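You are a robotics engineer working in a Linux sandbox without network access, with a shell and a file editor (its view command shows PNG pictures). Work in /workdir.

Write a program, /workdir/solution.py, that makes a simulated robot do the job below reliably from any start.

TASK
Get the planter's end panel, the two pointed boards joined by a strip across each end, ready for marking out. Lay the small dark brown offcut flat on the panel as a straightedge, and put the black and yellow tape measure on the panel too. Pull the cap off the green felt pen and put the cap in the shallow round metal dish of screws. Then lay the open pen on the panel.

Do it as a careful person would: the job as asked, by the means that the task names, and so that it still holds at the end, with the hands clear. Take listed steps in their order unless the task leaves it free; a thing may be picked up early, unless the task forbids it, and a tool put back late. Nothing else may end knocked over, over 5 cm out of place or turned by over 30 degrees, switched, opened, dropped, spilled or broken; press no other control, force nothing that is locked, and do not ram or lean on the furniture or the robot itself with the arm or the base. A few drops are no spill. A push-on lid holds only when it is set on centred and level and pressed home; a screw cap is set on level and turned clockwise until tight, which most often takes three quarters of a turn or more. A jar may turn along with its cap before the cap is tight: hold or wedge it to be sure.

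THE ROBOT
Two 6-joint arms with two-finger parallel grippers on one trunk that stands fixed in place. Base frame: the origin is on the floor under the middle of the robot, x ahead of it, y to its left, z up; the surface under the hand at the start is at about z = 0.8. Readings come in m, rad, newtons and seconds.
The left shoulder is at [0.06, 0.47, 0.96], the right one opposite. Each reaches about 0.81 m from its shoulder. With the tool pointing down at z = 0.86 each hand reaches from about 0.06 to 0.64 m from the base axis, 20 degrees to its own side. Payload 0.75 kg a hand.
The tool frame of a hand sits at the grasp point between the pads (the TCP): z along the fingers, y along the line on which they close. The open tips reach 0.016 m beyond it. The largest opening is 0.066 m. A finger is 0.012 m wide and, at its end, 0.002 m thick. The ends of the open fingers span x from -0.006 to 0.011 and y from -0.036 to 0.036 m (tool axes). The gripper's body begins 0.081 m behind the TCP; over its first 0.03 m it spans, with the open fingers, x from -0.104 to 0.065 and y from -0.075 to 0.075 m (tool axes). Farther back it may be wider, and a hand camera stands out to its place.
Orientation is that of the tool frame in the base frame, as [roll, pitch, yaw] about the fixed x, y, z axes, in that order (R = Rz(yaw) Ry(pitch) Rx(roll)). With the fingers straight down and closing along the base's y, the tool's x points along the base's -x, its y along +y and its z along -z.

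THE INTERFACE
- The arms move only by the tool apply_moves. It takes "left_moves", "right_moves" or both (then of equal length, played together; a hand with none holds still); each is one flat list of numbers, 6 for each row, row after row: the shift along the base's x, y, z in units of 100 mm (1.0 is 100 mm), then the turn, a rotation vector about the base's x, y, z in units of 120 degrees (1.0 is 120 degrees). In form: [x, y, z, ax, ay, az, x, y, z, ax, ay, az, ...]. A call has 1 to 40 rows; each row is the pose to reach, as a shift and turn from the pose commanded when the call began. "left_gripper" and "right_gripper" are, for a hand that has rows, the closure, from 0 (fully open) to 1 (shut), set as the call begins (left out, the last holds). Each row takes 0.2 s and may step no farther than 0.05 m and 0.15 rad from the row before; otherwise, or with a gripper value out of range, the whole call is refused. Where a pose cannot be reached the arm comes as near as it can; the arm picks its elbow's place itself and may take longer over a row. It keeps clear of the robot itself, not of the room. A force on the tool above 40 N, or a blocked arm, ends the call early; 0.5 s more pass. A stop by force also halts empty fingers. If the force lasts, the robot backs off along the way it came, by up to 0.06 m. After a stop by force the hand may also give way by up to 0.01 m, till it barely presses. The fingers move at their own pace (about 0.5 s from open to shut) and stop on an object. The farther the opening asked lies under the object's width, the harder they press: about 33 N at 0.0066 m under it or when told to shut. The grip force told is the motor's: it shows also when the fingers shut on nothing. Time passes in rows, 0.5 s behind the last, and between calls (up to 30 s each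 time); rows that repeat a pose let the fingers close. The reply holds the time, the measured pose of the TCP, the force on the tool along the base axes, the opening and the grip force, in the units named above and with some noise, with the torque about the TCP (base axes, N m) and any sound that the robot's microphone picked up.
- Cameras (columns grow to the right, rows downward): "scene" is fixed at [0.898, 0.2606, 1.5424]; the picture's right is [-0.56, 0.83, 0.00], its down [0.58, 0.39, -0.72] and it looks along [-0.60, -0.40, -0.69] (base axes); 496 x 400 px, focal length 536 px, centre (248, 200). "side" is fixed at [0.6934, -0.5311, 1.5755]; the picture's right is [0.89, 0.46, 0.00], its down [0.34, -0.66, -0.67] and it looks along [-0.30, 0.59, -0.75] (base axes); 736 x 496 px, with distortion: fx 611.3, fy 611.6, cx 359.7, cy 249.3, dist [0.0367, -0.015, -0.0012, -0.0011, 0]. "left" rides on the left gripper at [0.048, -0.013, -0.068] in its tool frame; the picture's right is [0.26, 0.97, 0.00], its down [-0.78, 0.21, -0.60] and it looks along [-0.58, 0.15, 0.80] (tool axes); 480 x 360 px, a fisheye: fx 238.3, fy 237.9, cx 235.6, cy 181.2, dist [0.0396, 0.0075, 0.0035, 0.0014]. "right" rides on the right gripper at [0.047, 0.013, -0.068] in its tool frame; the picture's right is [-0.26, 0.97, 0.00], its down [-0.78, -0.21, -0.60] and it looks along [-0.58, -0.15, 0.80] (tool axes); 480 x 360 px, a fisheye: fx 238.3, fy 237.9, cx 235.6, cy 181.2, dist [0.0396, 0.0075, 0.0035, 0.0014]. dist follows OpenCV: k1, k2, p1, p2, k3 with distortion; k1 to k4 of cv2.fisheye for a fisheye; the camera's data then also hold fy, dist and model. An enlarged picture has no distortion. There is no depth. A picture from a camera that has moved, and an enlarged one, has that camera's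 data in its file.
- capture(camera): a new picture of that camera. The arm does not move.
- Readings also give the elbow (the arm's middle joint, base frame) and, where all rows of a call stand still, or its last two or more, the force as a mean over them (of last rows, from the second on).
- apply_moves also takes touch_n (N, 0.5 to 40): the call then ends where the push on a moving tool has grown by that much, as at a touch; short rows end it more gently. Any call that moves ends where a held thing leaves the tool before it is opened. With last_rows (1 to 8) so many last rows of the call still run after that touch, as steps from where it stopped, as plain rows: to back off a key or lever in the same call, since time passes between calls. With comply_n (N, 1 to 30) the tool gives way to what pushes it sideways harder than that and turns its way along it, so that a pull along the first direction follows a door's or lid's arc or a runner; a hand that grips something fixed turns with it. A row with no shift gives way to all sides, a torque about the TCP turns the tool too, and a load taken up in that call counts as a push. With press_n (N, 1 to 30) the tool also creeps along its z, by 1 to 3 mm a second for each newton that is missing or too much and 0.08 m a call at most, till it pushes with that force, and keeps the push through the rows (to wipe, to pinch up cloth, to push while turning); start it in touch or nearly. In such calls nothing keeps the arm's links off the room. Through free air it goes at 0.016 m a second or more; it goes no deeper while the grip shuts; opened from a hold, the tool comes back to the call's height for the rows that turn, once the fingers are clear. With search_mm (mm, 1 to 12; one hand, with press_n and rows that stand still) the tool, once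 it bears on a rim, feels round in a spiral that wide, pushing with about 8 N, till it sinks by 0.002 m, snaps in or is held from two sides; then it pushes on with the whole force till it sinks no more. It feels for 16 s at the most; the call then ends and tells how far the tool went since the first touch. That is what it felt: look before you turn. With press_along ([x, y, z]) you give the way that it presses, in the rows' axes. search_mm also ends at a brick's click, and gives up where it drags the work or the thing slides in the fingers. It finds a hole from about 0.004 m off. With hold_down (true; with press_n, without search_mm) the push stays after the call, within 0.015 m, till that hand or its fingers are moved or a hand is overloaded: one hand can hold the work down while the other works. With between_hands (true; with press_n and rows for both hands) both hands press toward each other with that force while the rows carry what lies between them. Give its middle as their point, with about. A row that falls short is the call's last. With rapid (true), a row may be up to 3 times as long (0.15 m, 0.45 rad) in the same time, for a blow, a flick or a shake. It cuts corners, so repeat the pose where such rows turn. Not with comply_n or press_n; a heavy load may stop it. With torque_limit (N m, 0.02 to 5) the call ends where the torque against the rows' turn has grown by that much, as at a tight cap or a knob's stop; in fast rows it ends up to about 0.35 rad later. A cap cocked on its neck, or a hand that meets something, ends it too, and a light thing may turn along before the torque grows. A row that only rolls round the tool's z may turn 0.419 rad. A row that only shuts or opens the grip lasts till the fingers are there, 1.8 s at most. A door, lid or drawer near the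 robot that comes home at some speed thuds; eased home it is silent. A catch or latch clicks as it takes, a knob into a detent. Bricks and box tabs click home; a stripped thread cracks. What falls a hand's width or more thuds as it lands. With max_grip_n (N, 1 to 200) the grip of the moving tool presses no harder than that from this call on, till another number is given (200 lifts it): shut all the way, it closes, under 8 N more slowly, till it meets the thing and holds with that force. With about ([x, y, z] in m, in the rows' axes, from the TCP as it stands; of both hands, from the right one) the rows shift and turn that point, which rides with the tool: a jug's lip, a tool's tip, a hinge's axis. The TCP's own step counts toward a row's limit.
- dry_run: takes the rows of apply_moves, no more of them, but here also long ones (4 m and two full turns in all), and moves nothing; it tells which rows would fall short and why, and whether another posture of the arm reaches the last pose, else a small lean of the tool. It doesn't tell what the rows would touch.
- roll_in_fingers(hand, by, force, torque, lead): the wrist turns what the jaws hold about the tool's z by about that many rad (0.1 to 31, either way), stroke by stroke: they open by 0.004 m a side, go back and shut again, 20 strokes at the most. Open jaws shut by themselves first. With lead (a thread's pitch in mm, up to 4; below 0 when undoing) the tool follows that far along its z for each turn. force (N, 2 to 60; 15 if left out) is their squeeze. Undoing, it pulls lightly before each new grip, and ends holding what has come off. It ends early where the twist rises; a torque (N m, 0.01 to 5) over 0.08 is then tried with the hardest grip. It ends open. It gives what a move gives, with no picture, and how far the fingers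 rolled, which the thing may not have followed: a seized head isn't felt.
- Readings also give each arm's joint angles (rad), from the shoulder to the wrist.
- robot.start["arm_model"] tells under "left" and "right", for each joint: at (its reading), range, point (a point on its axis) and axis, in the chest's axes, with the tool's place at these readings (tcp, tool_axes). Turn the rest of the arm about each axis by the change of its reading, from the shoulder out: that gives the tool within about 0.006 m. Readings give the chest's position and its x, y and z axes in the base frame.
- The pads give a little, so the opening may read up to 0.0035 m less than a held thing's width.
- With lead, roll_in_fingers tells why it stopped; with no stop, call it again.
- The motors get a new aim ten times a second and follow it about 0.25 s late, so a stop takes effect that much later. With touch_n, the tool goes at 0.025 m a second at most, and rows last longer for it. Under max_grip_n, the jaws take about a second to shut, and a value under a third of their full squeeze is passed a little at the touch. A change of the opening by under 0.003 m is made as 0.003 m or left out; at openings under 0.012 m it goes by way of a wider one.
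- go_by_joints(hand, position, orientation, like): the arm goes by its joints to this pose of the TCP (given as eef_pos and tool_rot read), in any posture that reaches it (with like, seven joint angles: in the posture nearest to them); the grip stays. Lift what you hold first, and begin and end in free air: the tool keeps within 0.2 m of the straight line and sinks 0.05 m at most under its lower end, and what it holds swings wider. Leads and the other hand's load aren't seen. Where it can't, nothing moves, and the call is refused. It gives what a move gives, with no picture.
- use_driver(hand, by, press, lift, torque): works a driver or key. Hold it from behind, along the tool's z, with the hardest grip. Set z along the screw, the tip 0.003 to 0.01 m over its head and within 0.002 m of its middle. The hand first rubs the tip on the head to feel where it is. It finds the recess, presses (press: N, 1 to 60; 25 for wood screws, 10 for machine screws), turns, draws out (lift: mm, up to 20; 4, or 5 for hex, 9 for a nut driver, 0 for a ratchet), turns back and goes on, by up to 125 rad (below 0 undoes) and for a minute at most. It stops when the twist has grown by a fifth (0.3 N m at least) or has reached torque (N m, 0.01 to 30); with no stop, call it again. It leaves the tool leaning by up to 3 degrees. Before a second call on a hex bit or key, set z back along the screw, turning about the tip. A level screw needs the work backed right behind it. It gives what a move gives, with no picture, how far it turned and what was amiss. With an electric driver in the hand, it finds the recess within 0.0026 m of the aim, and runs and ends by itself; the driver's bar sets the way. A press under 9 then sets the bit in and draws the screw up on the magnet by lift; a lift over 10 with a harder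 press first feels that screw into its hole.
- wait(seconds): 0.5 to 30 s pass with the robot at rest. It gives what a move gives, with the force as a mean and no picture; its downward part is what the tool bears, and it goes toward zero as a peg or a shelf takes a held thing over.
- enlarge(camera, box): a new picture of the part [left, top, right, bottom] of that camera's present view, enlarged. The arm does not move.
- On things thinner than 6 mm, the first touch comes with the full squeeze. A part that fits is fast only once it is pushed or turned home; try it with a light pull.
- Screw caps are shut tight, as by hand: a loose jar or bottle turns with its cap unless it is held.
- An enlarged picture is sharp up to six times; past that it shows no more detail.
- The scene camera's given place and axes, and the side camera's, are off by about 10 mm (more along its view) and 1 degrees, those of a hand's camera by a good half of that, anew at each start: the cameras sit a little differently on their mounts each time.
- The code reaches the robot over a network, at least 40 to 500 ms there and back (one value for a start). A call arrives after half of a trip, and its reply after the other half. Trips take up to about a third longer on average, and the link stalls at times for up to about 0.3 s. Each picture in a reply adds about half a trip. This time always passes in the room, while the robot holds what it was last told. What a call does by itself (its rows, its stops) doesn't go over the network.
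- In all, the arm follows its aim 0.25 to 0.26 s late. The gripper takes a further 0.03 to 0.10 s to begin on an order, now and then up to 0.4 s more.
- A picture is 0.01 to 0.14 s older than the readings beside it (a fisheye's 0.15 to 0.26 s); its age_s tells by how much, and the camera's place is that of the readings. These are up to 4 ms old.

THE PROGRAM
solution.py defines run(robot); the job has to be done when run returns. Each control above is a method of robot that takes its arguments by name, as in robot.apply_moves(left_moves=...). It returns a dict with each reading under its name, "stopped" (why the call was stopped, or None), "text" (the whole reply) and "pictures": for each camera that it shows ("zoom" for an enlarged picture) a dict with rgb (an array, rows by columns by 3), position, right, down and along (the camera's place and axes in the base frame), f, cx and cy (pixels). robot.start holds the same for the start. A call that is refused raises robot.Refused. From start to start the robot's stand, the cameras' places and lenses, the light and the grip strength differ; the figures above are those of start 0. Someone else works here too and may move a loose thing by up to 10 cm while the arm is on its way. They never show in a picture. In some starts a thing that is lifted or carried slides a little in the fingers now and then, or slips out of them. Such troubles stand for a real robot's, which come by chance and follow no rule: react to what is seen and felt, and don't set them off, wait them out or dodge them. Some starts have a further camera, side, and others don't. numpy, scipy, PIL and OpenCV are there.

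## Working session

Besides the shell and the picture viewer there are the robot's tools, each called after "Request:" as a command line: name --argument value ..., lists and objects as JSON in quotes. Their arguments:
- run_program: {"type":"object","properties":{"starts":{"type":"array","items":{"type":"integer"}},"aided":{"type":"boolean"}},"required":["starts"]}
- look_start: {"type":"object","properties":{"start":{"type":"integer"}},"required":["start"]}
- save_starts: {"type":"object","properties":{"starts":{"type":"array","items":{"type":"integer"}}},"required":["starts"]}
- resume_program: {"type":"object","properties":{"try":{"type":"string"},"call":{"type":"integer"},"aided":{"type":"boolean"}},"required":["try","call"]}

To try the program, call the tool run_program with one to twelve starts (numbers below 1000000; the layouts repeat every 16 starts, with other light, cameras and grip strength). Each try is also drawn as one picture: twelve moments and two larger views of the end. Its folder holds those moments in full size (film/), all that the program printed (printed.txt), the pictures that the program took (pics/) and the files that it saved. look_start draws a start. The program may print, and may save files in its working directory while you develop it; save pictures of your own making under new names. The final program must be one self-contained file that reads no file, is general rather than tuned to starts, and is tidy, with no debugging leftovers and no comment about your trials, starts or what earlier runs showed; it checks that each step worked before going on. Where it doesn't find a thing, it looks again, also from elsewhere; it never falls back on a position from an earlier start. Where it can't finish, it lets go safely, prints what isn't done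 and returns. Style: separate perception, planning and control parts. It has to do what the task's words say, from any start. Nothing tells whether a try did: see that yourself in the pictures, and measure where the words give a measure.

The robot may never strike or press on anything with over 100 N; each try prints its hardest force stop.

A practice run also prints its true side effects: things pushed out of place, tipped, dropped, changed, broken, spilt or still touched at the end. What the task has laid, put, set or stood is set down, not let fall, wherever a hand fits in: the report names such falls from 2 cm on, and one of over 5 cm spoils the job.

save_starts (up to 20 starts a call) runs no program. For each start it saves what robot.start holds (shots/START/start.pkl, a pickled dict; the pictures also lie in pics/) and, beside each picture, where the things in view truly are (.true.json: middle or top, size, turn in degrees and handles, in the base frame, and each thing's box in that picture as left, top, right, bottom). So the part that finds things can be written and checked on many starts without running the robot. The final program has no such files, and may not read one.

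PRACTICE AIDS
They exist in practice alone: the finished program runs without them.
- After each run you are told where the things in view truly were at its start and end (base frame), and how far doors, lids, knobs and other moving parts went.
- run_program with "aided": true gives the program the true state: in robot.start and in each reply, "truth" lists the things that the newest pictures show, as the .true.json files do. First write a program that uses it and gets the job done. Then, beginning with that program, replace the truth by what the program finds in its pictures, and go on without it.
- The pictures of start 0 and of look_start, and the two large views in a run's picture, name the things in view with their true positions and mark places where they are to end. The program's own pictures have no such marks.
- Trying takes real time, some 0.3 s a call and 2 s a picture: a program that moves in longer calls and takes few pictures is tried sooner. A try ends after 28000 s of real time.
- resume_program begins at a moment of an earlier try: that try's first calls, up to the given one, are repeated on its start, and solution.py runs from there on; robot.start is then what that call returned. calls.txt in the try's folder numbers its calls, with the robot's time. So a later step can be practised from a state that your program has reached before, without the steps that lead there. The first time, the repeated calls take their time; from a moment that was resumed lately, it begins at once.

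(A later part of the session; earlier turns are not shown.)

```bash
cd /workdir; cat src/10_geometry* src/15_shapes* src/20_views*
```

```text
import copy
import itertools
import math
from contextlib import suppress
from dataclasses import dataclass, replace
from functools import cached_property, lru_cache

import cv2
import numpy as np
from scipy import ndimage
from scipy.spatial import ConvexHull, KDTree
from scipy.spatial.transform import Rotation

HANDS = ("left", "right")
SIDE = {"left": 1.0, "right": -1.0}
TOP = 0.8                                   # height of the work top
WORK = np.array([[0.18, -0.55], [0.86, 0.55]])   # corners of the part of the top that is searched
UP = np.array([0.0, 0.0, 1.0])


class Failure(Exception):
    """A step that could not be done."""


class Awkward(Failure):
    """A step for which there is no plan as things lie."""


class Bump(Failure):
    """A hand has met something where the way should be free."""


# ======================================================================================
# Geometry
# ======================================================================================

def turn(vector):
    return cv2.Rodrigues(np.asarray(vector, float))[0]


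def turn_of(matrix):
    return Rotation.from_matrix(matrix[:3, :3]).as_rotvec()


def angle_between(first, second):
    return np.linalg.norm(turn_of(second[:3, :3] @ first[:3, :3].T))


def frame(position=(0, 0, 0), rotation=np.eye(3)):
    pose = np.eye(4)
    pose[:3, :3], pose[:3, 3] = rotation, position
    return pose


def level(x, y, z, yaw=0.0):
    return frame((x, y, z), turn(UP * yaw))


def inverse(pose):
    return frame(-pose[:3, :3].T @ pose[:3, 3], pose[:3, :3].T)


def carry(pose, points):
    return np.asarray(points) @ pose[:3, :3].T + pose[:3, 3]


def shifted(pose, shift):
    return frame(pose[:3, 3] + shift, pose[:3, :3])


def heading(vector):
    return np.arctan2(vector[1], vector[0])


def wrapped(angle):
    return (angle + np.pi) % (2 * np.pi) - np.pi


def unit(vector):
    return vector / np.linalg.norm(vector, axis=-1, keepdims=True)


def pointing(yaw=0.0, lean=0.0, roll=0.0):
    """Tool axes: fingers down, swung ahead by lean and sideways by roll, facing yaw (degrees)."""
    swing = Rotation.from_euler("ZXY", [yaw, roll, -lean], degrees=True).as_matrix()
    return swing @ np.diag([-1.0, 1.0, -1.0])


def corners(x, y, z):
    return np.array(list(itertools.product(x, y, z)), float)


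class Arm:
    """Kinematics of one arm. `error` says how the real arm differs from its readings:
    joint zeros, shift and turn of its base, shift and turn of its camera."""

    SPREAD = np.repeat([0.02, 0.07, 0.008, 0.004, 0.006, 0.008], 3)
    JOINTS = [0, 1, 3, 4, 5, 6]

    def __init__(self, start, hand):
        model = start["arm_model"][hand]
        chest = frame(start["chest position"], np.array(start["chest axes"]).T)
        self.hand = hand
        self.home = np.array(model["at"])[self.JOINTS]
        self.limits = np.array(model["range"])[self.JOINTS]
        self.points = carry(chest, np.array(model["point"])[self.JOINTS])
        self.axes = unit(np.array(model["axis"])[self.JOINTS] @ chest[:3, :3].T)
        self.tool = chest @ frame(model["tcp"], Rotation.from_matrix(np.array(model["tool_axes"]).T).as_matrix())
        self.shoulder = self.points[1]
        self.wrist = carry(inverse(self.tool), self.points[4])
        self.span = np.linalg.norm(np.diff(self.points[[1, 2, 4]], axis=0), axis=1).sum()
        self.camera = inverse(self.read_pose(start)) @ camera_pose(start["pictures"][hand])
        self.error = np.zeros(len(self.SPREAD))

    def read_pose(self, reply):
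        axes = Rotation.from_euler("xyz", reply[self.hand + "_tool_rot"]).as_matrix()
        return frame(reply[self.hand + "_eef_pos"], axes)

    def chain(self, joints):
        """The tool's pose as it is read at these joint angles, and each joint's point and axis."""
        pose, points, axes = np.eye(4), [], []
        for point, axis, angle in zip(self.points, self.axes, joints - self.home):
            points.append(carry(pose, point))
            axes.append(pose[:3, :3] @ axis)
            rotation = turn(axis * angle)
            pose = pose @ frame(point - rotation @ point, rotation)
        return pose @ self.tool, np.array(points), np.array(axes)

    def solve(self, target, joints):
        """Joint angles near the given ones at which the tool is read at target, or None."""
        for _ in range(40):
            pose, points, axes = self.chain(joints)
            miss = np.r_[target[:3, 3] - pose[:3, 3], turn_of(target[:3, :3] @ pose[:3, :3].T)]
            if np.abs(miss).max() < 2e-5:
                return joints
            jacobian = np.c_[np.cross(axes, pose[:3, 3] - points), axes].T
            step = np.linalg.solve(jacobian.T @ jacobian + 1e-6 * np.eye(6), jacobian.T @ miss)
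            joints = joints + step * min(1.0, 0.4 / np.abs(step).max())
        return None

    def base(self, error):
        rotation = turn(error[9:12])
        return frame(self.shoulder - rotation @ self.shoulder + error[6:9], rotation)

    def true_pose(self, joints, error=None):
        error = self.error if error is None else error
        return self.base(error) @ self.chain(joints + error[:6])[0]

    def true_camera(self, joints, error):
        mount = frame(self.camera[:3, 3] + error[12:15], turn(error[15:18]) @ self.camera[:3, :3])
        return self.true_pose(joints, error) @ mount

    def friction(self, joints):
        """For each joint, how far its aim must lead it to move it, and how far it sags under its aim."""
        pose, points, axes = self.chain(joints)
        lever = np.cross(carry(pose, [0, 0, -0.12]) - points[1], -UP) @ axes[1]
        return (np.radians([0.12, 0.28 + 1.2 * abs(lever), 0.4, 0.08, 0.15, 0.12]),
                np.radians([0, -4.2 * lever, 0, 0, 0, 0]))

    def within_reach(self, pose):
        wrist = carry(pose, self.wrist) - self.shoulder
        return shifted(pose, -unit(wrist) * max(np.linalg.norm(wrist) - (self.span - 0.01), 0))

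    def joints_for(self, target, near=None):
        """Joint readings that bring the real tool to target, or None if it is out of reach."""
        wrist = carry(target, self.wrist) - self.shoulder
        if np.linalg.norm(wrist) > self.span - 0.008:
            return None
        seed = near
        if near is None:
            twist = wrapped(heading(-target[:3, 0]) - heading(wrist))
            seed = np.array([heading(wrist) * self.axes[0, 2], 0.4, 1.3, 0.0, 1.2, twist * SIDE[self.hand]])
        joints = self.solve(inverse(self.base(self.error)) @ target, seed + self.error[:6])
        if joints is None:
            return None
        if near is None and joints[4] < 0:
            joints = joints * [1, 1, 1, 1, -1, 1] + [0, 0, 0, np.pi, 0, np.pi]
        joints = wrapped(joints - self.error[:6])
        inside = (joints > self.limits[:, 0] + 0.08) & (joints < self.limits[:, 1] - 0.08)
        return joints if inside.all() else None


# ======================================================================================
# Shapes of the things and of the hands
# ======================================================================================

def prism(outline, low, high):
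    return np.array([(x, y, z) for z in (low, high) for x, y in outline], float)


def ring(radius, count=24):
    angles = 2 * np.pi * np.arange(count) / count
    return radius * np.c_[np.cos(angles), np.sin(angles)]


def rod(*sections):
    """A round part along x, from its sections (x, radius)."""
    return np.array([(x, y, z) for x, radius in sections for y, z in ring(radius, 12)])


def filled(part, spacing):
    """Points along all lines between the corners of a convex part."""
    return np.concatenate([np.linspace(a, b, int(np.linalg.norm(b - a) / spacing) + 2)
                           for a, b in itertools.combinations(part, 2)])


@dataclass(frozen=True, eq=False)
class Shape:
    """A kind of thing as convex parts, with x along its length and z up."""
    colour: str
    parts: tuple
    width: float = 0.0          # between the fingers
    bite: float = 0.0           # how far below its middle the fingertips go
    spot: float = 0.0           # where along its length it is held
    ends_differ: bool = False

    @property
    def sharp(self):
        """Whether it is known by its edges rather than by the border of its colour."""
        return self.colour not in ("black", "green")

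    @property
    def large(self):
        return np.abs(self.points).max() > 0.1

    @cached_property
    def points(self):
        return np.concatenate(self.parts)

    @cached_property
    def faces(self):
        return [ConvexHull(part).equations for part in self.parts]

    @cached_property
    def rest(self):
        """Height of its origin over what it lies on."""
        return -self.points[:, 2].min()

    @cached_property
    def underside(self):
        low, high = self.points.min(axis=0), self.points.max(axis=0)
        return corners(*[np.linspace(low[k], high[k], int((high[k] - low[k]) / 0.008) + 2) for k in (0, 1)], low[2:])


@dataclass(frozen=True, eq=False)
class Thing:
    shape: Shape
    pose: np.ndarray
    clarity: float = 0.0        # how well the pictures bore it out when it was found

    @property
    def middle(self):
        return self.pose[:3, 3]

    @property
    def solids(self):
        return [carry(self.pose, part) for part in self.shape.parts]

    def moved(self, pose):
        return Thing(self.shape, pose @ self.pose)

    def hides(self, points, eye):
        """Which points lie in or behind one of its parts, seen from eye."""
        points, eye = carry(inverse(self.pose), points), carry(inverse(self.pose), eye)
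        hidden = np.zeros(len(points), bool)
        for faces in self.shape.faces:
            rate = (eye - points) @ faces[:, :3].T + 1e-12
            crossing = -(points @ faces[:, :3].T + faces[:, 3] + 0.0005) / rate
            hidden |= np.where(rate < 0, crossing, 0).max(axis=1).clip(0) < np.where(rate > 0, crossing, 1).min(axis=1)
        return hidden


def distance_between(first, second):
    """How far the corners of two things of one kind are apart."""
    return KDTree(np.concatenate(first.solids)).query(np.concatenate(second.solids))[0].max()


BOARD = 0.019                                        # height of the panel's boards
BAY = np.array([[-0.142, -0.090], [0.062, 0.089]])   # the boards between the two strips, in the panel's axes
DISH_RADIUS, DISH_HEIGHT, DISH_FLOOR, DISH_FLOOR_RADIUS = 0.045, 0.015, 0.004, 0.036
SCREWS_TOP = 0.0125
CAP_AT = -0.0525                                     # the cap's middle on the capped pen
JOINT_AT, BARREL_AT = -0.034, 0.006

PANEL = Shape("pale wood", (
    prism([(-0.183, -0.090), (0.148, -0.090), (0.188, -0.042), (0.148, 0.009), (-0.183, 0.009)], 0, BOARD),
    prism([(-0.183, 0.012), (0.142, 0.012), (0.178, 0.049), (0.142, 0.089), (-0.183, 0.089)], 0, BOARD),
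    corners((-0.185, -0.142), (-0.056, 0.089), (BOARD, 0.037)),
    corners((0.062, 0.105), (-0.062, 0.088), (BOARD, 0.037))), ends_differ=True)
DISH = Shape("metal", (np.r_[prism(ring(0.039), 0, 0.002), prism(ring(DISH_RADIUS), 0.014, DISH_HEIGHT)],))
CARTON = Shape("card", (corners((-0.0805, 0.0805), (-0.0385, 0.0385), (0, 0.108)),
                        corners((-0.0805, 0.0805), (0.0385, 0.117), (0.108, 0.111))), ends_differ=True)
OFFCUT = Shape("dark wood", (corners((-0.051, 0.051), (-0.025, 0.025), (-0.0105, 0.0105)),), 0.050, 0.0065)
TAPE_CASE = prism([(-0.034, -0.018), (-0.026, -0.027), (0.031, -0.027), (0.0325, 0.011), (0.018, 0.025),
                   (-0.026, 0.026), (-0.034, 0.019)], -0.016, 0.016)
TAPES = (Shape("black", (TAPE_CASE[:, [0, 2, 1]],), 0.034, 0.008, ends_differ=True),      # standing, and on either side
         *(Shape("black", (TAPE_CASE * [1, side, 1],), 0.054, 0.011, ends_differ=True) for side in (1, -1)))
CAP = Shape("green", (rod((-0.0185, 0.0045), (-0.016, 0.0052), (0.0185, 0.0052)),), 0.010, 0.007, -0.003)
BARREL = Shape("green", (rod((-0.060, 0.001), (-0.041, 0.0043), (0.065, 0.0043)),), 0.008, 0.006, 0.0, True)
PEN = Shape("green", (CAP.points + [CAP_AT, 0, 0], rod((JOINT_AT, 0.0043), (0.071, 0.0043))),
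            CAP.width, CAP.bite, CAP_AT + CAP.spot, True)

SHAPES = {"panel": (PANEL,), "dish": (DISH,), "screw box": (CARTON,), "offcut": (OFFCUT,), "tape": TAPES,
          "pen": (PEN, BARREL), "cap": (CAP,), "open pen": (BARREL,)}
BASES = ("panel", "dish")                            # what things are put on
UNHANDLED = (*BASES, "screw box")

WIDEST = 0.066


def hand_parts(opening):
    """A hand as convex parts in its tool frame: both fingers, rail, front plate, camera and wrist."""
    finger = np.r_[corners((-0.002, 0.010), (0, 0.002), (0.0137,)), corners((-0.028, 0.028), (0, 0.033), (-0.06,))]
    finger += [0, max(opening, 0) / 2, 0]
    return [finger, finger * [1, -1, 1], corners((-0.036, 0.034), (-0.077, 0.077), (-0.108, -0.06)),
            np.r_[corners((-0.095, -0.03), (-0.025, 0.025), (-0.087,)),
                  corners((-0.112,), (-0.025, 0.025), (-0.118,)), corners((-0.06, -0.03), (-0.025, 0.025), (-0.155,))],
            corners((0.03, 0.065), (-0.026, 0.026), (-0.1, -0.072)),
            corners((-0.035, 0.035), (-0.035, 0.035), (-0.2, -0.108))]


@lru_cache(maxsize=None)
def hand_points(opening):
    parts = hand_parts(opening)
    return np.concatenate([filled(part, 0.004) for part in parts[:2]] + [filled(part, 0.02) for part in parts[2:]])


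def robot_parts(arm, joints, opening):
    """An arm and its hand as convex parts in the base frame; the fingers come first."""
    block = corners(*[(-0.055, 0.055)] * 3)
    links = arm.chain(joints + arm.error[:6])[1][[0, 1, 2, 4]]
    return ([carry(arm.true_pose(joints), part) for part in hand_parts(opening)]
            + [np.r_[a + block, b + block] for a, b in zip(links, links[1:])])


# ======================================================================================
# Perception: pictures and calibration
# ======================================================================================

def camera_pose(picture):
    axes = np.array([picture["right"], picture["down"], picture["along"]], float).T
    return frame(picture["position"], Rotation.from_matrix(axes).as_matrix())


def blur(image, sigma):
    return cv2.GaussianBlur(image.astype(np.float32), (0, 0), sigma)


def grown(mask, radius):
    disc = cv2.getStructuringElement(cv2.MORPH_ELLIPSE, (2 * radius + 1,) * 2)
    return cv2.dilate(mask.astype(np.uint8), disc) > 0


def sample(image, pixels, outside=0.0):
    """Values of an image at pixel places of any shape."""
    flat = pixels.reshape(-1, 2).astype(np.float32)
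    count = len(flat)
    flat = np.pad(flat, ((0, -count % 512), (0, 0))).reshape(-1, 512, 2)
    values = cv2.remap(image, flat, None, cv2.INTER_LINEAR, borderValue=(outside,) * 4)
    return values.reshape(-1, *image.shape[2:])[:count].reshape(*pixels.shape[:-1], *image.shape[2:])


class Grid:
    """Square cells over a part of the top; rows run along x, columns along y."""

    def __init__(self, low, high, cell):
        self.low, self.cell = np.array(low[:2], float), cell
        self.shape = tuple(np.round((np.array(high[:2]) - self.low) / cell).astype(int))

    def place(self, index, z):
        xy = self.low + (np.asarray(index) + 0.5) * self.cell
        return np.concatenate([xy, np.broadcast_to(z, xy.shape[:-1])[..., None]], axis=-1)

    def index(self, points):
        return (np.asarray(points)[..., :2] - self.low) / self.cell - 0.5

    def points(self, z):
        return self.place(np.moveaxis(np.indices(self.shape), 0, -1), z)


class View:
    """One picture with its lens and the best known pose of its camera."""

    def __init__(self, camera, picture, joints=None):
        self.camera, self.joints = camera, joints
        self.rgb = np.ascontiguousarray(picture["rgb"], np.uint8)
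        self.told = self.pose = camera_pose(picture)
        self.focal = np.array([picture["f"], picture.get("fy", picture["f"])], float)
        self.centre = np.array([picture["cx"], picture["cy"]], float) - 0.5
        self.fisheye = picture.get("model") == "fisheye"
        self.distortion = np.array(picture.get("dist", np.zeros(5)), float)
        self.white = np.zeros(3)            # the bare top's tones in this camera
        self.robot, self.loads = {}, []     # the robot's parts, and what it held, when the picture was taken

    @property
    def eye(self):
        return self.pose[:3, 3]

    def project(self, points):
        x, y, z = np.moveaxis((np.asarray(points) - self.eye) @ self.pose[:3, :3], -1, 0)
        k = self.distortion
        if self.fisheye:
            radius = np.hypot(x, y) + 1e-12
            angle = np.arctan2(radius, z)
            s = angle * angle
            scale = angle * (1 + s * (k[0] + s * (k[1] + s * (k[2] + s * k[3])))) / radius
            x, y = x * scale, y * scale
        else:
            x, y = x / np.maximum(z, 1e-3), y / np.maximum(z, 1e-3)
            s = np.minimum(x * x + y * y, 1.5)
            scale = 1 + s * (k[0] + s * (k[1] + s * k[4]))
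            x, y = (x * scale + 2 * k[2] * x * y + k[3] * (s + 2 * x * x),
                    y * scale + 2 * k[3] * x * y + k[2] * (s + 2 * y * y))
        return np.stack([x, y], axis=-1) * self.focal + self.centre

    def shows(self, pixels, margin=2):
        size = np.array(self.rgb.shape[1::-1]) - 1
        return ((pixels > margin) & (pixels < size - margin)).all(axis=-1)

    def grain(self, points):
        """Size of a pixel at these points, in metres across the line of sight."""
        return np.linalg.norm(points - self.eye, axis=-1) / self.focal[0]

    def tones(self):
        """Lightness, warmth and greenness of each pixel, against those of the bare top."""
        mix = np.array([[1 / 3, 1 / 3, 1 / 3], [1, 0, -1], [-0.5, 1, -0.5]])
        return (np.log(blur(self.rgb, 0.7) + 8) @ mix.T - self.white).astype(np.float32)

    @cached_property
    def clear(self):
        """The pixels that the robot and its loads leave free."""
        covered = np.zeros(self.rgb.shape[:2], np.uint8)
        solids = [part for hand, parts in self.robot.items() for part in (parts[:2] if hand == self.camera else parts)]
        for solid in solids + self.loads:
            points = filled(solid, 0.03) if len(solid) < 20 else solid
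            points = points[(points - self.eye) @ self.pose[:3, 2] > 0.005]
            points = (points[:, None] + corners(*[(-0.002, 0.002)] * 3)).reshape(-1, 3)
            if len(points):
                cv2.fillConvexPoly(covered, cv2.convexHull(self.project(points).clip(-9999, 9999).astype(np.int32)), 1)
        return np.pad(~grown(covered, 3)[3:-3, 3:-3], 3).astype(np.float32)

    def unloaded(self):
        """The same view, for looking at what the hands hold."""
        view = copy.copy(self)
        view.loads = []
        vars(view).pop("clear", None)
        return view

    def sees(self, points):
        return (sample(self.clear, self.project(points)) > 0.5) & ((points - self.eye) @ self.pose[:3, 2] > 0.01)


def onto_top(pose, rays):
    rays = rays @ pose[:3, :3].T
    return pose[:2, 3] + rays[:, :2] * ((TOP - pose[2, 3]) / rays[:, 2:])


class Rig:
    """Calibrates arms and cameras together by making the top's texture agree in all pictures."""

    GRID = Grid(WORK[0], WORK[1], 0.0016)
    PATCH = 11
    FIXED_SPREAD = np.repeat([0.01, 0.01], 3)

    def __init__(self, start):
        self.arms = {hand: Arm(start, hand) for hand in HANDS}
        self.fixed = {name: np.zeros(6) for name in ("scene", "side") if name in start["pictures"]}
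        self.white = {camera: np.zeros(3) for camera in (*self.arms, *self.fixed)}
        self.views, self.ties = [], {}

    def view(self, camera, picture, joints=None):
        if camera in self.arms:
            arm = self.arms[camera]
            joints = arm.solve(camera_pose(picture) @ inverse(arm.camera), joints)
        view = View(camera, picture, joints)
        view.pose, view.white = self.pose_of(view, self.errors()), self.white[camera]
        return view

    def errors(self):
        return {**{hand: arm.error for hand, arm in self.arms.items()}, **self.fixed}

    def pose_of(self, view, errors):
        error = errors[view.camera]
        if view.camera in self.arms:
            return self.arms[view.camera].true_camera(view.joints, error)
        return frame(view.told[:3, 3] + error[:3], turn(error[3:]) @ view.told[:3, :3])

    def texture(self, view):
        """The bare top's fine pattern as this view shows it from above, and where it shows it."""
        points = self.GRID.points(TOP)
        pixels = view.project(points)
        grain = view.grain(points)
        slant = np.linalg.norm(points - view.eye, axis=-1) / (view.eye[2] - TOP)
        image = np.log(view.rgb + np.float32(8))
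        image = np.where((grain < 0.0008)[..., None], sample(blur(image, 1.2), pixels), sample(image, pixels))
        grey = image.mean(axis=-1)
        bare = view.shows(pixels) & (grain * slant < 0.005) & (grey > np.log(60))
        if not bare.any():
            return np.zeros_like(grey), bare
        tint = np.diff(image, axis=-1)
        tint = np.abs(tint - np.median(tint[bare], axis=0))
        bare &= (tint[..., 0] < 0.07) & (tint[..., 1] < 0.12) & (grey > np.median(grey[bare]) - 0.75)
        bare = ~grown(~grown(bare, 1), 3)

        def mean(values, sigma):
            return blur(values * bare, sigma) / (blur(bare, sigma) + 1e-4)

        pattern = mean(grey, 1.0) - mean(grey, 4.5)
        return bare * pattern / np.sqrt(mean(pattern ** 2, 8.0) + 0.008 ** 2), bare

    def match(self, first, second, reach):
        """Places on the top that look alike in two textures, at most `reach` metres apart."""
        (pattern, bare), (other, other_bare) = first, second
        half, span = self.PATCH, int(reach / self.GRID.cell) + 1
        size = 2 * half + 1
        cover = cv2.blur(bare.astype(np.float32), (size, size), borderType=cv2.BORDER_CONSTANT)
        usable = (cover > 0.75) & (cv2.blur(other_bare.astype(np.float32), (size + span,) * 2) > 0.5)
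        cells = np.argwhere(usable[half:-half:8, half:-half:8]) * 8 + half
        other = np.pad(other, span)
        pairs = []
        for i, j in cells[::len(cells) // 150 + 1]:
            window = other[i - half:i + half + 2 * span + 1, j - half:j + half + 2 * span + 1]
            score = cv2.matchTemplate(window, pattern[i - half:i + half + 1, j - half:j + half + 1], cv2.TM_CCORR)
            a, b = np.unravel_index(score.argmax(), score.shape)
            if score[a, b] > 0.35 * size ** 2 and 0 < min(a, b) and max(a, b) < 2 * span:
                before, after = score[[a - 1, a], [b, b - 1]], score[[a + 1, a], [b, b + 1]]
                fine = 0.5 * (before - after) / (before + after - 2 * score[a, b] - 1e-6)
                pairs.append([(i, j), (i + a - span + fine[0], j + b - span + fine[1])])
        if len(pairs) < 12:
            return None
        pairs = self.GRID.place(np.array(pairs, float), TOP)
        _, agree = cv2.findHomography(pairs[:, 0, :2], pairs[:, 1, :2], cv2.RANSAC, 0.0015, maxIters=3000)
        pairs = pairs[agree[:, 0] > 0] if agree is not None else pairs[:0]
        return pairs[::len(pairs) // 60 + 1] if len(pairs) >= 12 else None

    def tie(self, pairs, reach):
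        """Finds common places for these pairs of views and keeps them as rays of both cameras."""
        textures = {view: self.texture(view) for view in {view for pair in pairs for view in pair}}
        found = 0
        for pair in pairs:
            places = self.match(textures[pair[0]], textures[pair[1]], reach)
            self.ties.pop(pair, None)
            if places is not None:
                self.ties[pair] = [carry(inverse(view.pose), places[:, k]) for k, view in enumerate(pair)]
                found += 1
        return found

    def adjust(self):
        """Least squares over all ties; returns their median miss in metres."""
        known = self.errors()
        cuts = np.cumsum([len(error) for error in known.values()])[:-1]
        spread = np.concatenate([Arm.SPREAD if name in self.arms else self.FIXED_SPREAD for name in known])

        def misses(scaled):
            errors = dict(zip(known, np.split(scaled * spread, cuts)))
            poses = {view: self.pose_of(view, errors) for view in self.views}
            return np.concatenate([onto_top(poses[a], rays[0]) - onto_top(poses[b], rays[1])
                                   for (a, b), rays in self.ties.items()])

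        scaled = np.concatenate(list(known.values())) / spread
        for _ in range(8):
            miss = misses(scaled)
            length = np.linalg.norm(miss, axis=1)
            weight = 1 / np.sqrt(0.0015 ** 2 + 3 * length ** 2)[:, None]
            slopes = np.array([((misses(scaled + nudge) - miss) * weight).ravel() / 1e-3
                               for nudge in 1e-3 * np.eye(len(scaled))])
            step = np.linalg.solve(slopes @ slopes.T + np.eye(len(scaled)), slopes @ (miss * weight).ravel() + scaled)
            scaled -= step
            if np.abs(step).max() < 0.02:
                break
        for error, value in zip(known.values(), np.split(scaled * spread, cuts)):
            error[:] = value
        for view in self.views:
            view.pose = self.pose_of(view, known)
        return np.median(np.linalg.norm(misses(scaled), axis=1))

    def add(self, view, reach):
        """Takes a view into the calibration; tells whether it could be tied to an earlier one."""
        fixed = [other for other in self.views if other.camera in self.fixed]
        moving = [other for other in self.views if other.camera in self.arms]
        moving.sort(key=lambda other: np.linalg.norm(other.eye - view.eye))
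        self.views.append(view)
        tied = self.tie([(view, other) for other in fixed + moving[:2]], reach)
        if tied:
            self.adjust()
        return tied > 0

    def polish(self):
        """Matches all views again from their corrected poses."""
        self.tie([(b, a) for a, b in itertools.combinations(self.views, 2)], 0.006)
        return self.adjust() if self.ties else np.inf

    def balance(self):
        """Notes how the bare top looks in each camera."""
        for camera, white in self.white.items():
            tones = [sample(view.tones(), view.project(self.GRID.points(TOP)[self.texture(view)[1]]))
                     for view in self.views if view.camera == camera and self.texture(view)[1].any()]
            if tones:
                white += np.median(np.concatenate(tones), axis=0)
```

```bash
cd /workdir; cat src/25_scene* src/30_finding*
```

```text
# ======================================================================================
# Perception: what is known of the top
# ======================================================================================

class Terrain:
    """The height of everything on the top, with each solid widened by a margin."""

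    GRID = Grid(WORK[0] - 0.15, WORK[1] + 0.15, 0.001)

    def __init__(self, solids, margin=0.0):
        self.map = np.full(self.GRID.shape, TOP, np.float32)
        for solid in sorted(solids, key=lambda solid: solid[:, 2].max()):
            outline = (solid[:, None, :2] + ring(margin, 12)).reshape(-1, 2)
            cells = np.round(self.GRID.index(outline)[:, ::-1]).astype(np.int32)
            cv2.fillConvexPoly(self.map, cv2.convexHull(cells), float(solid[:, 2].max()))

    def height(self, points):
        cells = np.clip(np.round(self.GRID.index(points)).astype(int), 0, np.array(self.GRID.shape) - 1)
        return self.map[cells[..., 0], cells[..., 1]]

    def gap(self, points):
        """How far the lowest of these points is over what lies under it."""
        return float((points[:, 2] - self.height(points)).min())


class Scene:
    """The things of the job, the screws in the dish and other clutter."""

    def __init__(self):
        self.things, self.clutter = {}, []
        self.screws = np.zeros((0, 3))      # from the middle of the dish
        self.ground = []                    # outlines of things that have stood on the top

    def solids(self, without=None):
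        solids = list(self.clutter)
        for name, thing in self.things.items():
            if name == "dish":
                inner, outer = ring(DISH_RADIUS - 0.003), ring(DISH_RADIUS)
                parts = [prism(np.r_[inner[[k - 1, k]], outer[[k - 1, k]]], 0, DISH_HEIGHT) for k in range(len(outer))]
                parts.append(prism(inner, 0, SCREWS_TOP))
                solids += [thing.middle + part for part in parts]
            elif name != without:
                solids += thing.solids
        return solids

    def floor(self, name):
        """What a thing may be lying on: the top, the panel, the offcut and the bottom of the dish."""
        under = {other: thing for other, thing in self.things.items() if other != name and name not in UNHANDLED}
        solids = [solid for other in ("panel", "offcut") if other in under for solid in under[other].solids]
        if "dish" in under:
            solids.append(under["dish"].middle + prism(ring(DISH_RADIUS), 0, DISH_FLOOR))
        return Terrain(solids, 0.002)

    def bears(self, points):
        """Whether these points are over the part of the top that is known to bear things."""
        border = ConvexHull(np.concatenate(self.ground)).equations
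        return (points[:, :2] @ border[:, :2].T + border[:, 2]).max() < 0

    def in_place(self, name):
        """Whether the cap is in the dish, or another thing lies flat on the panel's boards."""
        thing = self.things[name]
        if name == "cap":
            offset = thing.middle - self.things["dish"].middle
            return np.hypot(*offset[:2]) < DISH_FLOOR_RADIUS and offset[2] < DISH_HEIGHT + CAP.width
        pose = inverse(self.things["panel"].pose) @ thing.pose
        outline = carry(pose, thing.shape.points)[:, :2]
        return ((outline > BAY[0] - 0.006).all() and (outline < BAY[1] + 0.006).all()
                and abs(pose[2, 3] - thing.shape.rest - BOARD) < 0.006)


# ======================================================================================
# Perception: finding things
# ======================================================================================

def ramp(values, low, high):
    return np.clip((values - low) / (high - low), 0, 1)


@lru_cache(maxsize=40)
def likeness(view, colour):
    """How much each pixel looks like a material, from 0 to 1."""
    light, warm, green = np.moveaxis(view.tones(), -1, 0)
    if colour == "green":
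        return ramp(green - 0.5 * warm, 0.05, 0.4)
    if colour == "black":
        return np.maximum(ramp(light, -0.4, -0.9) * ramp(warm, 0.22, 0.1), ramp(np.minimum(green, warm / 2), 0.12, 0.25))
    if colour == "pale wood":
        return ramp(warm, 0.03, 0.11)
    if colour == "card":
        return np.maximum(ramp(warm, 0.05, 0.2), ramp(light, -0.7, -1.2))
    if colour == "dark wood":
        return ramp(warm, 0.08, 0.2) * ramp(light, 0.1, -0.15) * ramp(blur(green - 0.1 * warm, 1.2), -0.008, -0.028)
    return 0.8 * ramp(blur(np.abs(warm + 0.05) + np.abs(green), 1.5), 0.3, 0.15)


@lru_cache(maxsize=40)
def contrasts(view):
    return view.tones() / np.float32([0.12, 0.06, 0.03])


def from_above(views, points, paint):
    """The mean over the views of what paint(view, pixels) makes of a grid of points, as layers."""
    total, weights = 0.0, 0.01
    for view in views:
        weight = view.sees(points) * ramp(unit(view.eye - points)[..., 2], 0.35, 0.9) ** 2
        weight = (weight / (1 + view.grain(points) / 0.001))[..., None]
        total, weights = total + weight * np.dstack(paint(view, view.project(points))), weights + weight
    return np.moveaxis(total / weights, -1, 0).astype(np.float32)


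def stencil(thing, cell):
    """What a thing at the origin looks like from above: its colour against a band round it, and its edges."""
    half = int(np.linalg.norm(thing.shape.points[:, :2], axis=1).max() / cell) + 12
    inside, edges = np.zeros((2 * half + 1,) * 2, np.uint8), np.zeros((2 * half + 1,) * 2, complex)
    for solid in thing.solids:
        cv2.fillConvexPoly(inside, cv2.convexHull(np.round(solid[:, 1::-1] / cell + half).astype(np.int32)), 1)
    rim = 2 if thing.shape.colour == "green" else int(0.01 / cell)
    band = grown(inside, 2 * rim) & ~grown(inside, rim)
    points, normals = edges_of(thing, 10 * UP)
    np.add.at(edges, tuple(np.round(points[:, :2].T / cell + half).astype(int)), (normals @ [1, 1j, 0]) ** 2 / len(points))
    return inside / inside.sum() - band / band.sum(), edges.real, edges.imag


def guesses(shape, views, floor, area):
    """Poses of a shape lying on the floor, where its colour and its edges fit the pictures best."""
    def paint(view, pixels):
        down, across = np.gradient(blur(sample(contrasts(view), pixels), 0.8), axis=(0, 1))
        edges = ((down + 1j * across) ** 2).sum(axis=-1)
        edges *= (1.5 if shape.sharp else 0.3) / (np.abs(edges) + 0.1)
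        return sample(likeness(view, shape.colour), pixels), edges.real, edges.imag

    grid = Grid(*area, 0.004 if shape.large else 0.002)
    body, rises = shape, [shape.parts[0][:, 2].max() * shape.sharp + shape.rest]
    if shape is CARTON:
        body, rises = replace(shape, parts=shape.parts[:1]), [0.0] + rises
    points = grid.points(floor.height(grid.points(0.0)))
    layers = np.mean([from_above(views, points + UP * rise, paint) for rise in rises], axis=0)
    yaws = np.radians([0] if shape is DISH else np.arange(0, 360, 3) if shape is PANEL else np.arange(0, 180, 5))
    scores = np.array([sum(cv2.filter2D(layer, -1, kernel, borderType=cv2.BORDER_REPLICATE)
                           for layer, kernel in zip(layers, stencil(Thing(body, level(0, 0, 0, yaw)), grid.cell)))
                       for yaw in yaws])
    best, yaw = scores.max(axis=0), yaws[scores.argmax(axis=0)]
    cells = np.argwhere((best == ndimage.maximum_filter(best, 11)) & (best > max(0.08, 0.4 * best.max())))
    for cell in cells[np.argsort(-best[tuple(cells.T)])[:4]]:
        pose = level(*grid.place(cell, shape.rest), yaw[tuple(cell)])
        for height in np.unique(floor.height(carry(pose, shape.underside))):
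            yield Thing(shape, shifted(pose, UP * height))


def edges_of(thing, eye):
    """Points on a thing's outline and upper edges as seen from eye, and the way out across the edge at each."""
    points, normals = [], []
    spacing = 0.008 if thing.shape.large else 0.0025
    for part, solid in zip(thing.shape.parts, thing.solids):
        sight = unit(solid.mean(axis=0) - eye)
        flat = (solid - eye) @ np.linalg.svd(sight[None])[2][1:].T / ((solid - eye) @ sight)[:, None]
        groups = [np.arange(len(part))]
        if thing.shape.sharp:
            groups.append(np.flatnonzero(part[:, 2] == part[:, 2].max()))
        for group in groups:
            loop = solid[group[cv2.convexHull(flat[group].astype(np.float32), returnPoints=False)[:, 0]]]
            sides = np.roll(loop, -1, axis=0) - loop
            across = np.cross(unit(loop - eye), sides)
            lengths = np.linalg.norm(across, axis=1) + 1e-9
            across *= np.sign((across * (loop - loop.mean(axis=0))).sum()) / lengths[:, None]
            ends = np.cumsum(lengths)
            along = np.arange(spacing / 2, ends[-1], spacing)
            side = np.searchsorted(ends, along)
            points.append(loop[side] + sides[side] * (1 - (ends[side] - along) / lengths[side])[:, None])
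            normals.append(across[side])
    points, normals = np.concatenate(points), np.concatenate(normals)
    shown = ~thing.hides(points, eye) if len(thing.shape.parts) > 1 else slice(None)
    return points[shown], normals[shown]


def measure(thing, view, reach):
    """For the edge points that a view shows: their places and normals, how far out the picture has the edge,
    how clearly it has it, and the uncertainty of that distance."""
    points, normals = edges_of(thing, view.eye)
    share = view.sees(points)
    points, normals, grain = points[share], normals[share], view.grain(points[share])
    if len(points) < 8:
        return None
    ticks = np.maximum(reach / 8, 0.6 * grain)[:, None] * np.arange(-15, 16)
    pixels = view.project(points[:, None] + ticks[..., None] * normals[:, None])
    values = sample(contrasts(view) if thing.shape.sharp else likeness(view, thing.shape.colour), pixels)
    step = (values[:, :-4] + values[:, 1:-3] - values[:, 3:-1] - values[:, 4:]) / 2
    step = np.linalg.norm(step, axis=-1) if thing.shape.sharp else 5 * np.maximum(step, 0)
    step *= ndimage.minimum_filter1d(sample(view.clear, pixels), 5)[:, 2:-2]
    peak = (step[:, 1:-1] >= step[:, :-2]) & (step[:, 1:-1] > step[:, 2:])
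    ticks, strength = ticks[:, 3:-3], (step / (step + 1))[:, 1:-1] * peak
    rows, best = np.arange(len(points)), (strength ** 2 * np.exp(-0.5 * (np.arange(-12, 13) / 8) ** 2)).argmax(axis=1)
    before, top, after = (step[rows, best + k] for k in range(3))
    fine = np.clip(0.5 * (after - before) / (2 * top - before - after + 1e-6), -0.5, 0.5)
    offsets = ticks[rows, best] + fine * (ticks[:, 1] - ticks[:, 0])
    return points, normals, offsets, strength[rows, best], np.hypot(0.0006, 0.8 * grain)


def best_views(thing, views, count=6):
    def worth(view):
        points = edges_of(thing, view.eye)[0]
        return (view.sees(points) * unit(view.eye - points)[:, 2] / (0.0005 + view.grain(points))).mean()

    return sorted(views, key=worth, reverse=True)[:count]


SURE = 0.3                  # the support from which a thing counts as seen
RESTING = np.array([0.02, 0.02, 1e-5, 1e-5, 1e-5, 0.3])     # how far a fit may shift and turn a thing, in its own axes
LOOSE = np.array([0.02, 0.02, 0.005, 0.1, 0.1, 0.3])
HELD = np.array([0.01, 0.003, 0.01, 0.02, 0.2, 0.04])


def fit(thing, views, freedom, reach=0.008):
    """Moves a thing until its edges lie on those in the pictures."""
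    first = thing.pose
    if thing.shape is DISH:
        freedom = np.r_[freedom[:5], 1e-5]
    for reach in np.geomspace(reach, 0.002, 7):
        found = [edges for edges in (measure(thing, view, reach) for view in views) if edges]
        if not found:
            break
        points, normals, offsets, strength, doubt = (np.concatenate(column) for column in zip(*found))
        slopes = np.c_[normals @ thing.pose[:3, :3], np.cross(points - thing.middle, normals) @ thing.pose[:3, :3]]
        slopes *= freedom
        gone = inverse(first) @ thing.pose
        gone, change = np.r_[gone[:3, 3], turn_of(gone)] / freedom, np.zeros(6)
        for scale in (1.0, 0.5, 0.25, 0.25):
            spread = doubt ** 2 + (scale * reach) ** 2
            weights = ramp(strength, 0.35, 0.7) / (1 + (offsets - slopes @ change) ** 2 / spread) ** 2
            weights /= spread + 9 * doubt ** 2
            change = np.linalg.solve(slopes.T * weights @ slopes + np.eye(6), slopes.T * weights @ offsets - gone)
        change *= freedom
        thing = replace(thing, pose=thing.pose @ frame(change[:3], turn(change[3:])))
    return thing


def colour_of(thing, view, points, normals, doubt):
    """How far a view shows the thing's colour inside these edge points and, for a rod, no farther than its ends."""
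    looks = likeness(view, thing.shape.colour)
    if thing.shape.colour != "green":
        return sample(looks, view.project(0.7 * points + 0.3 * points.mean(axis=0))).mean()
    axis = thing.pose[:3, 0]
    outward = normals @ axis / np.linalg.norm(np.cross(unit(points - view.eye), axis), axis=1)
    beyond = sample(looks, view.project(points + (0.002 + 3 * doubt[:, None]) * normals))
    ends = [(way * outward > 0.8) & (way * (points - thing.middle) @ axis > 0.7 * thing.shape.points[:, 0].max())
            for way in (1, -1)]
    spill = max(beyond[end].mean() if end.any() else 0 for end in ends)
    return sample(looks, view.project(points - 0.003 * normals)).mean() * (1 - spill)


def support(thing, views):
    """How well the pictures bear a thing out, from 0 to 1, and how many whole views of it they amount to."""
    scores, shares, endwise = [], [], []
    for view in views:
        found = measure(thing, view, 0.002)
        if found is not None:
            points, normals, offsets, strength, doubt = found
            match = ramp(strength, 0.4, 0.6) * np.exp(-0.5 * (offsets / (1.5 * doubt)) ** 2)
            scores.append(match * colour_of(thing, view, points, normals, doubt))
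            shares.append(len(points) / len(edges_of(thing, view.eye)[0]))
            endwise.append(np.abs(normals @ thing.pose[:3, 0]) > np.abs(normals @ thing.pose[:3, 1]))
    if not scores:
        return 0.0, 0.0
    scores, endwise = np.concatenate(scores), np.concatenate(endwise)
    groups = [group for group in (endwise, ~endwise) if group.sum() > 10 and thing.shape.colour != "green"]
    return min([scores.mean()] + [1.2 * scores[group].mean() for group in groups]), sum(shares)


def certainty(thing, views, enough=1.5):
    """The support for a thing, less where the pictures amount to fewer than enough whole views of it."""
    score, shown = support(thing, views)
    return score * min(shown / enough, 1)


def both_ways(thing):
    """A thing and, if its ends differ, the same turned end for end."""
    return [thing] + [replace(thing, pose=thing.pose @ level(0, 0, 0, np.pi))] * thing.shape.ends_differ


def cap_first(pen, views):
    """The pen, turned end for end if the dark joint between cap and barrel shows on its other half."""
    joints = np.zeros(2)
    for view in views:
        across = unit(np.cross(view.eye - pen.middle, pen.pose[:3, 0]))
        axes = np.array([pen.pose[:3, 0], across, np.cross(pen.pose[:3, 0], across)])
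        strip = corners(JOINT_AT + np.linspace(-0.007, 0.007, 29), (-0.002, 0, 0.002), (0.004,))
        points = pen.middle + np.array([strip, strip * [-1, 1, 1]]) @ axes
        if view.sees(points).all():
            light = sample(contrasts(view), view.project(points))[..., 0].reshape(2, -1, 3).mean(axis=2)
            joints += (np.minimum(light[:, :-12], light[:, 12:]) - light[:, 6:-6]).max(axis=1).clip(0)
    return both_ways(pen)[int(joints[1] > joints[0] + 0.5)]


def find(name, views, scene, near=None):
    """The thing of that name as the pictures show it, within reach of `near` or anywhere; or None."""
    floor, found = scene.floor(name), []
    for shape in SHAPES[name]:
        radius = 0.15 + np.abs(shape.points).max()
        area = WORK if near is None else np.clip([near[:2] - radius, near[:2] + radius], *WORK)
        for guess in guesses(shape, views, floor, area):
            chosen = best_views(guess, views)
            for thing in both_ways(guess):
                flat = fit(thing, chosen, RESTING, 0.014 if shape is CARTON else 0.008)
                found.append((certainty(flat, chosen), flat))
                if name not in UNHANDLED:
                    loose = fit(flat, chosen, LOOSE)
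                    found.append((0.85 * certainty(loose, chosen), loose))
    score, thing = max(found, key=lambda option: option[0], default=(0, None))
    if score < SURE:
        return None
    return replace(cap_first(thing, views) if thing.shape is PEN else thing, clarity=score)


def confirm(known, views, closely):
    """A thing fitted anew, or None if it is not there. Unless it is looked for closely, it may be out of sight."""
    views = [view for view in views if unit(view.eye - known.middle)[2] > 0.4 or closely]
    thing = fit(known, views, RESTING)
    score, shown = support(thing, views)
    if shown < 0.7 and not closely:
        return known
    if score < np.clip(0.7 * known.clarity, SURE, 0.45):
        return None
    return cap_first(thing, views) if thing.shape is PEN else thing


def confirm_held(held, tool, views):
    """Where the pictures show a thing that may have slid or swung between the fingers, in the tool's axes; or None."""
    views, found = [view.unloaded() for view in views], []
    for swing, slide in itertools.product((0, -0.2, 0.2, -0.4, 0.4), (0, -0.015, 0.015)):
        guess = Thing(held.shape, tool @ frame(rotation=turn([0, swing, 0])) @ held.pose @ level(slide, 0, 0))
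        thing = fit(guess, views, HELD)
        found.append((certainty(thing, views, 1.0) - 0.1 * abs(swing) - 3 * abs(slide), thing))
    score, thing = max(found, key=lambda option: option[0])
    return thing.moved(inverse(tool)) if score > 1.5 * SURE else None


def find_screws(views, dish):
    """Places on the bottom of the dish, from its middle, where the pictures are busiest."""
    def paint(view, pixels):
        light = sample(contrasts(view), pixels)[..., 0]
        return [blur(np.abs(light - blur(light, 3.0)), 1.0)]

    points = Grid(dish.middle - 0.05, dish.middle + 0.05, 0.001).points(TOP + DISH_FLOOR + 0.002)
    inside = np.linalg.norm((points - dish.middle)[..., :2], axis=-1) < DISH_FLOOR_RADIUS - 0.005
    busy = from_above(views, points, paint)[0][inside]
    return points[inside][busy > np.percentile(busy, 70)] - dish.middle


def find_clutter(views, scene):
    """Solids round all else that stands on the top: places in the air through which hardly a view shows the top."""
    grid, tones = Grid(*WORK, 0.005), [view.tones() for view in views]
    standing, solids = Terrain(scene.solids(), 0.02).height(grid.points(TOP)) < TOP + 0.001, []
    for height in TOP + np.arange(0.02, 0.16, 0.02):
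        points = grid.points(height)
        seen = np.array([view.sees(points) & (unit(view.eye - points)[..., 2] > 0.15) for view in views])
        light, warm, _ = np.moveaxis([sample(tone, view.project(points)) for view, tone in zip(views, tones)], -1, 0)
        count, tinted = seen.sum(axis=0), seen & (warm > 0.2)
        covered = (tinted | seen & (light < -0.6)).sum(axis=0)
        standing &= (count >= 3) & (covered >= 0.75 * count) & (tinted.sum(axis=0) >= 0.4 * count)
        labels, _ = ndimage.label(ndimage.binary_opening(standing, np.ones((4, 4))))
        standing = labels > 0
        for label in np.unique(labels)[1:]:
            cells = np.argwhere(grown(labels == label, 1))
            solids.append(grid.place(cells[ConvexHull(cells).vertices], height + 0.02))
    return solids
```

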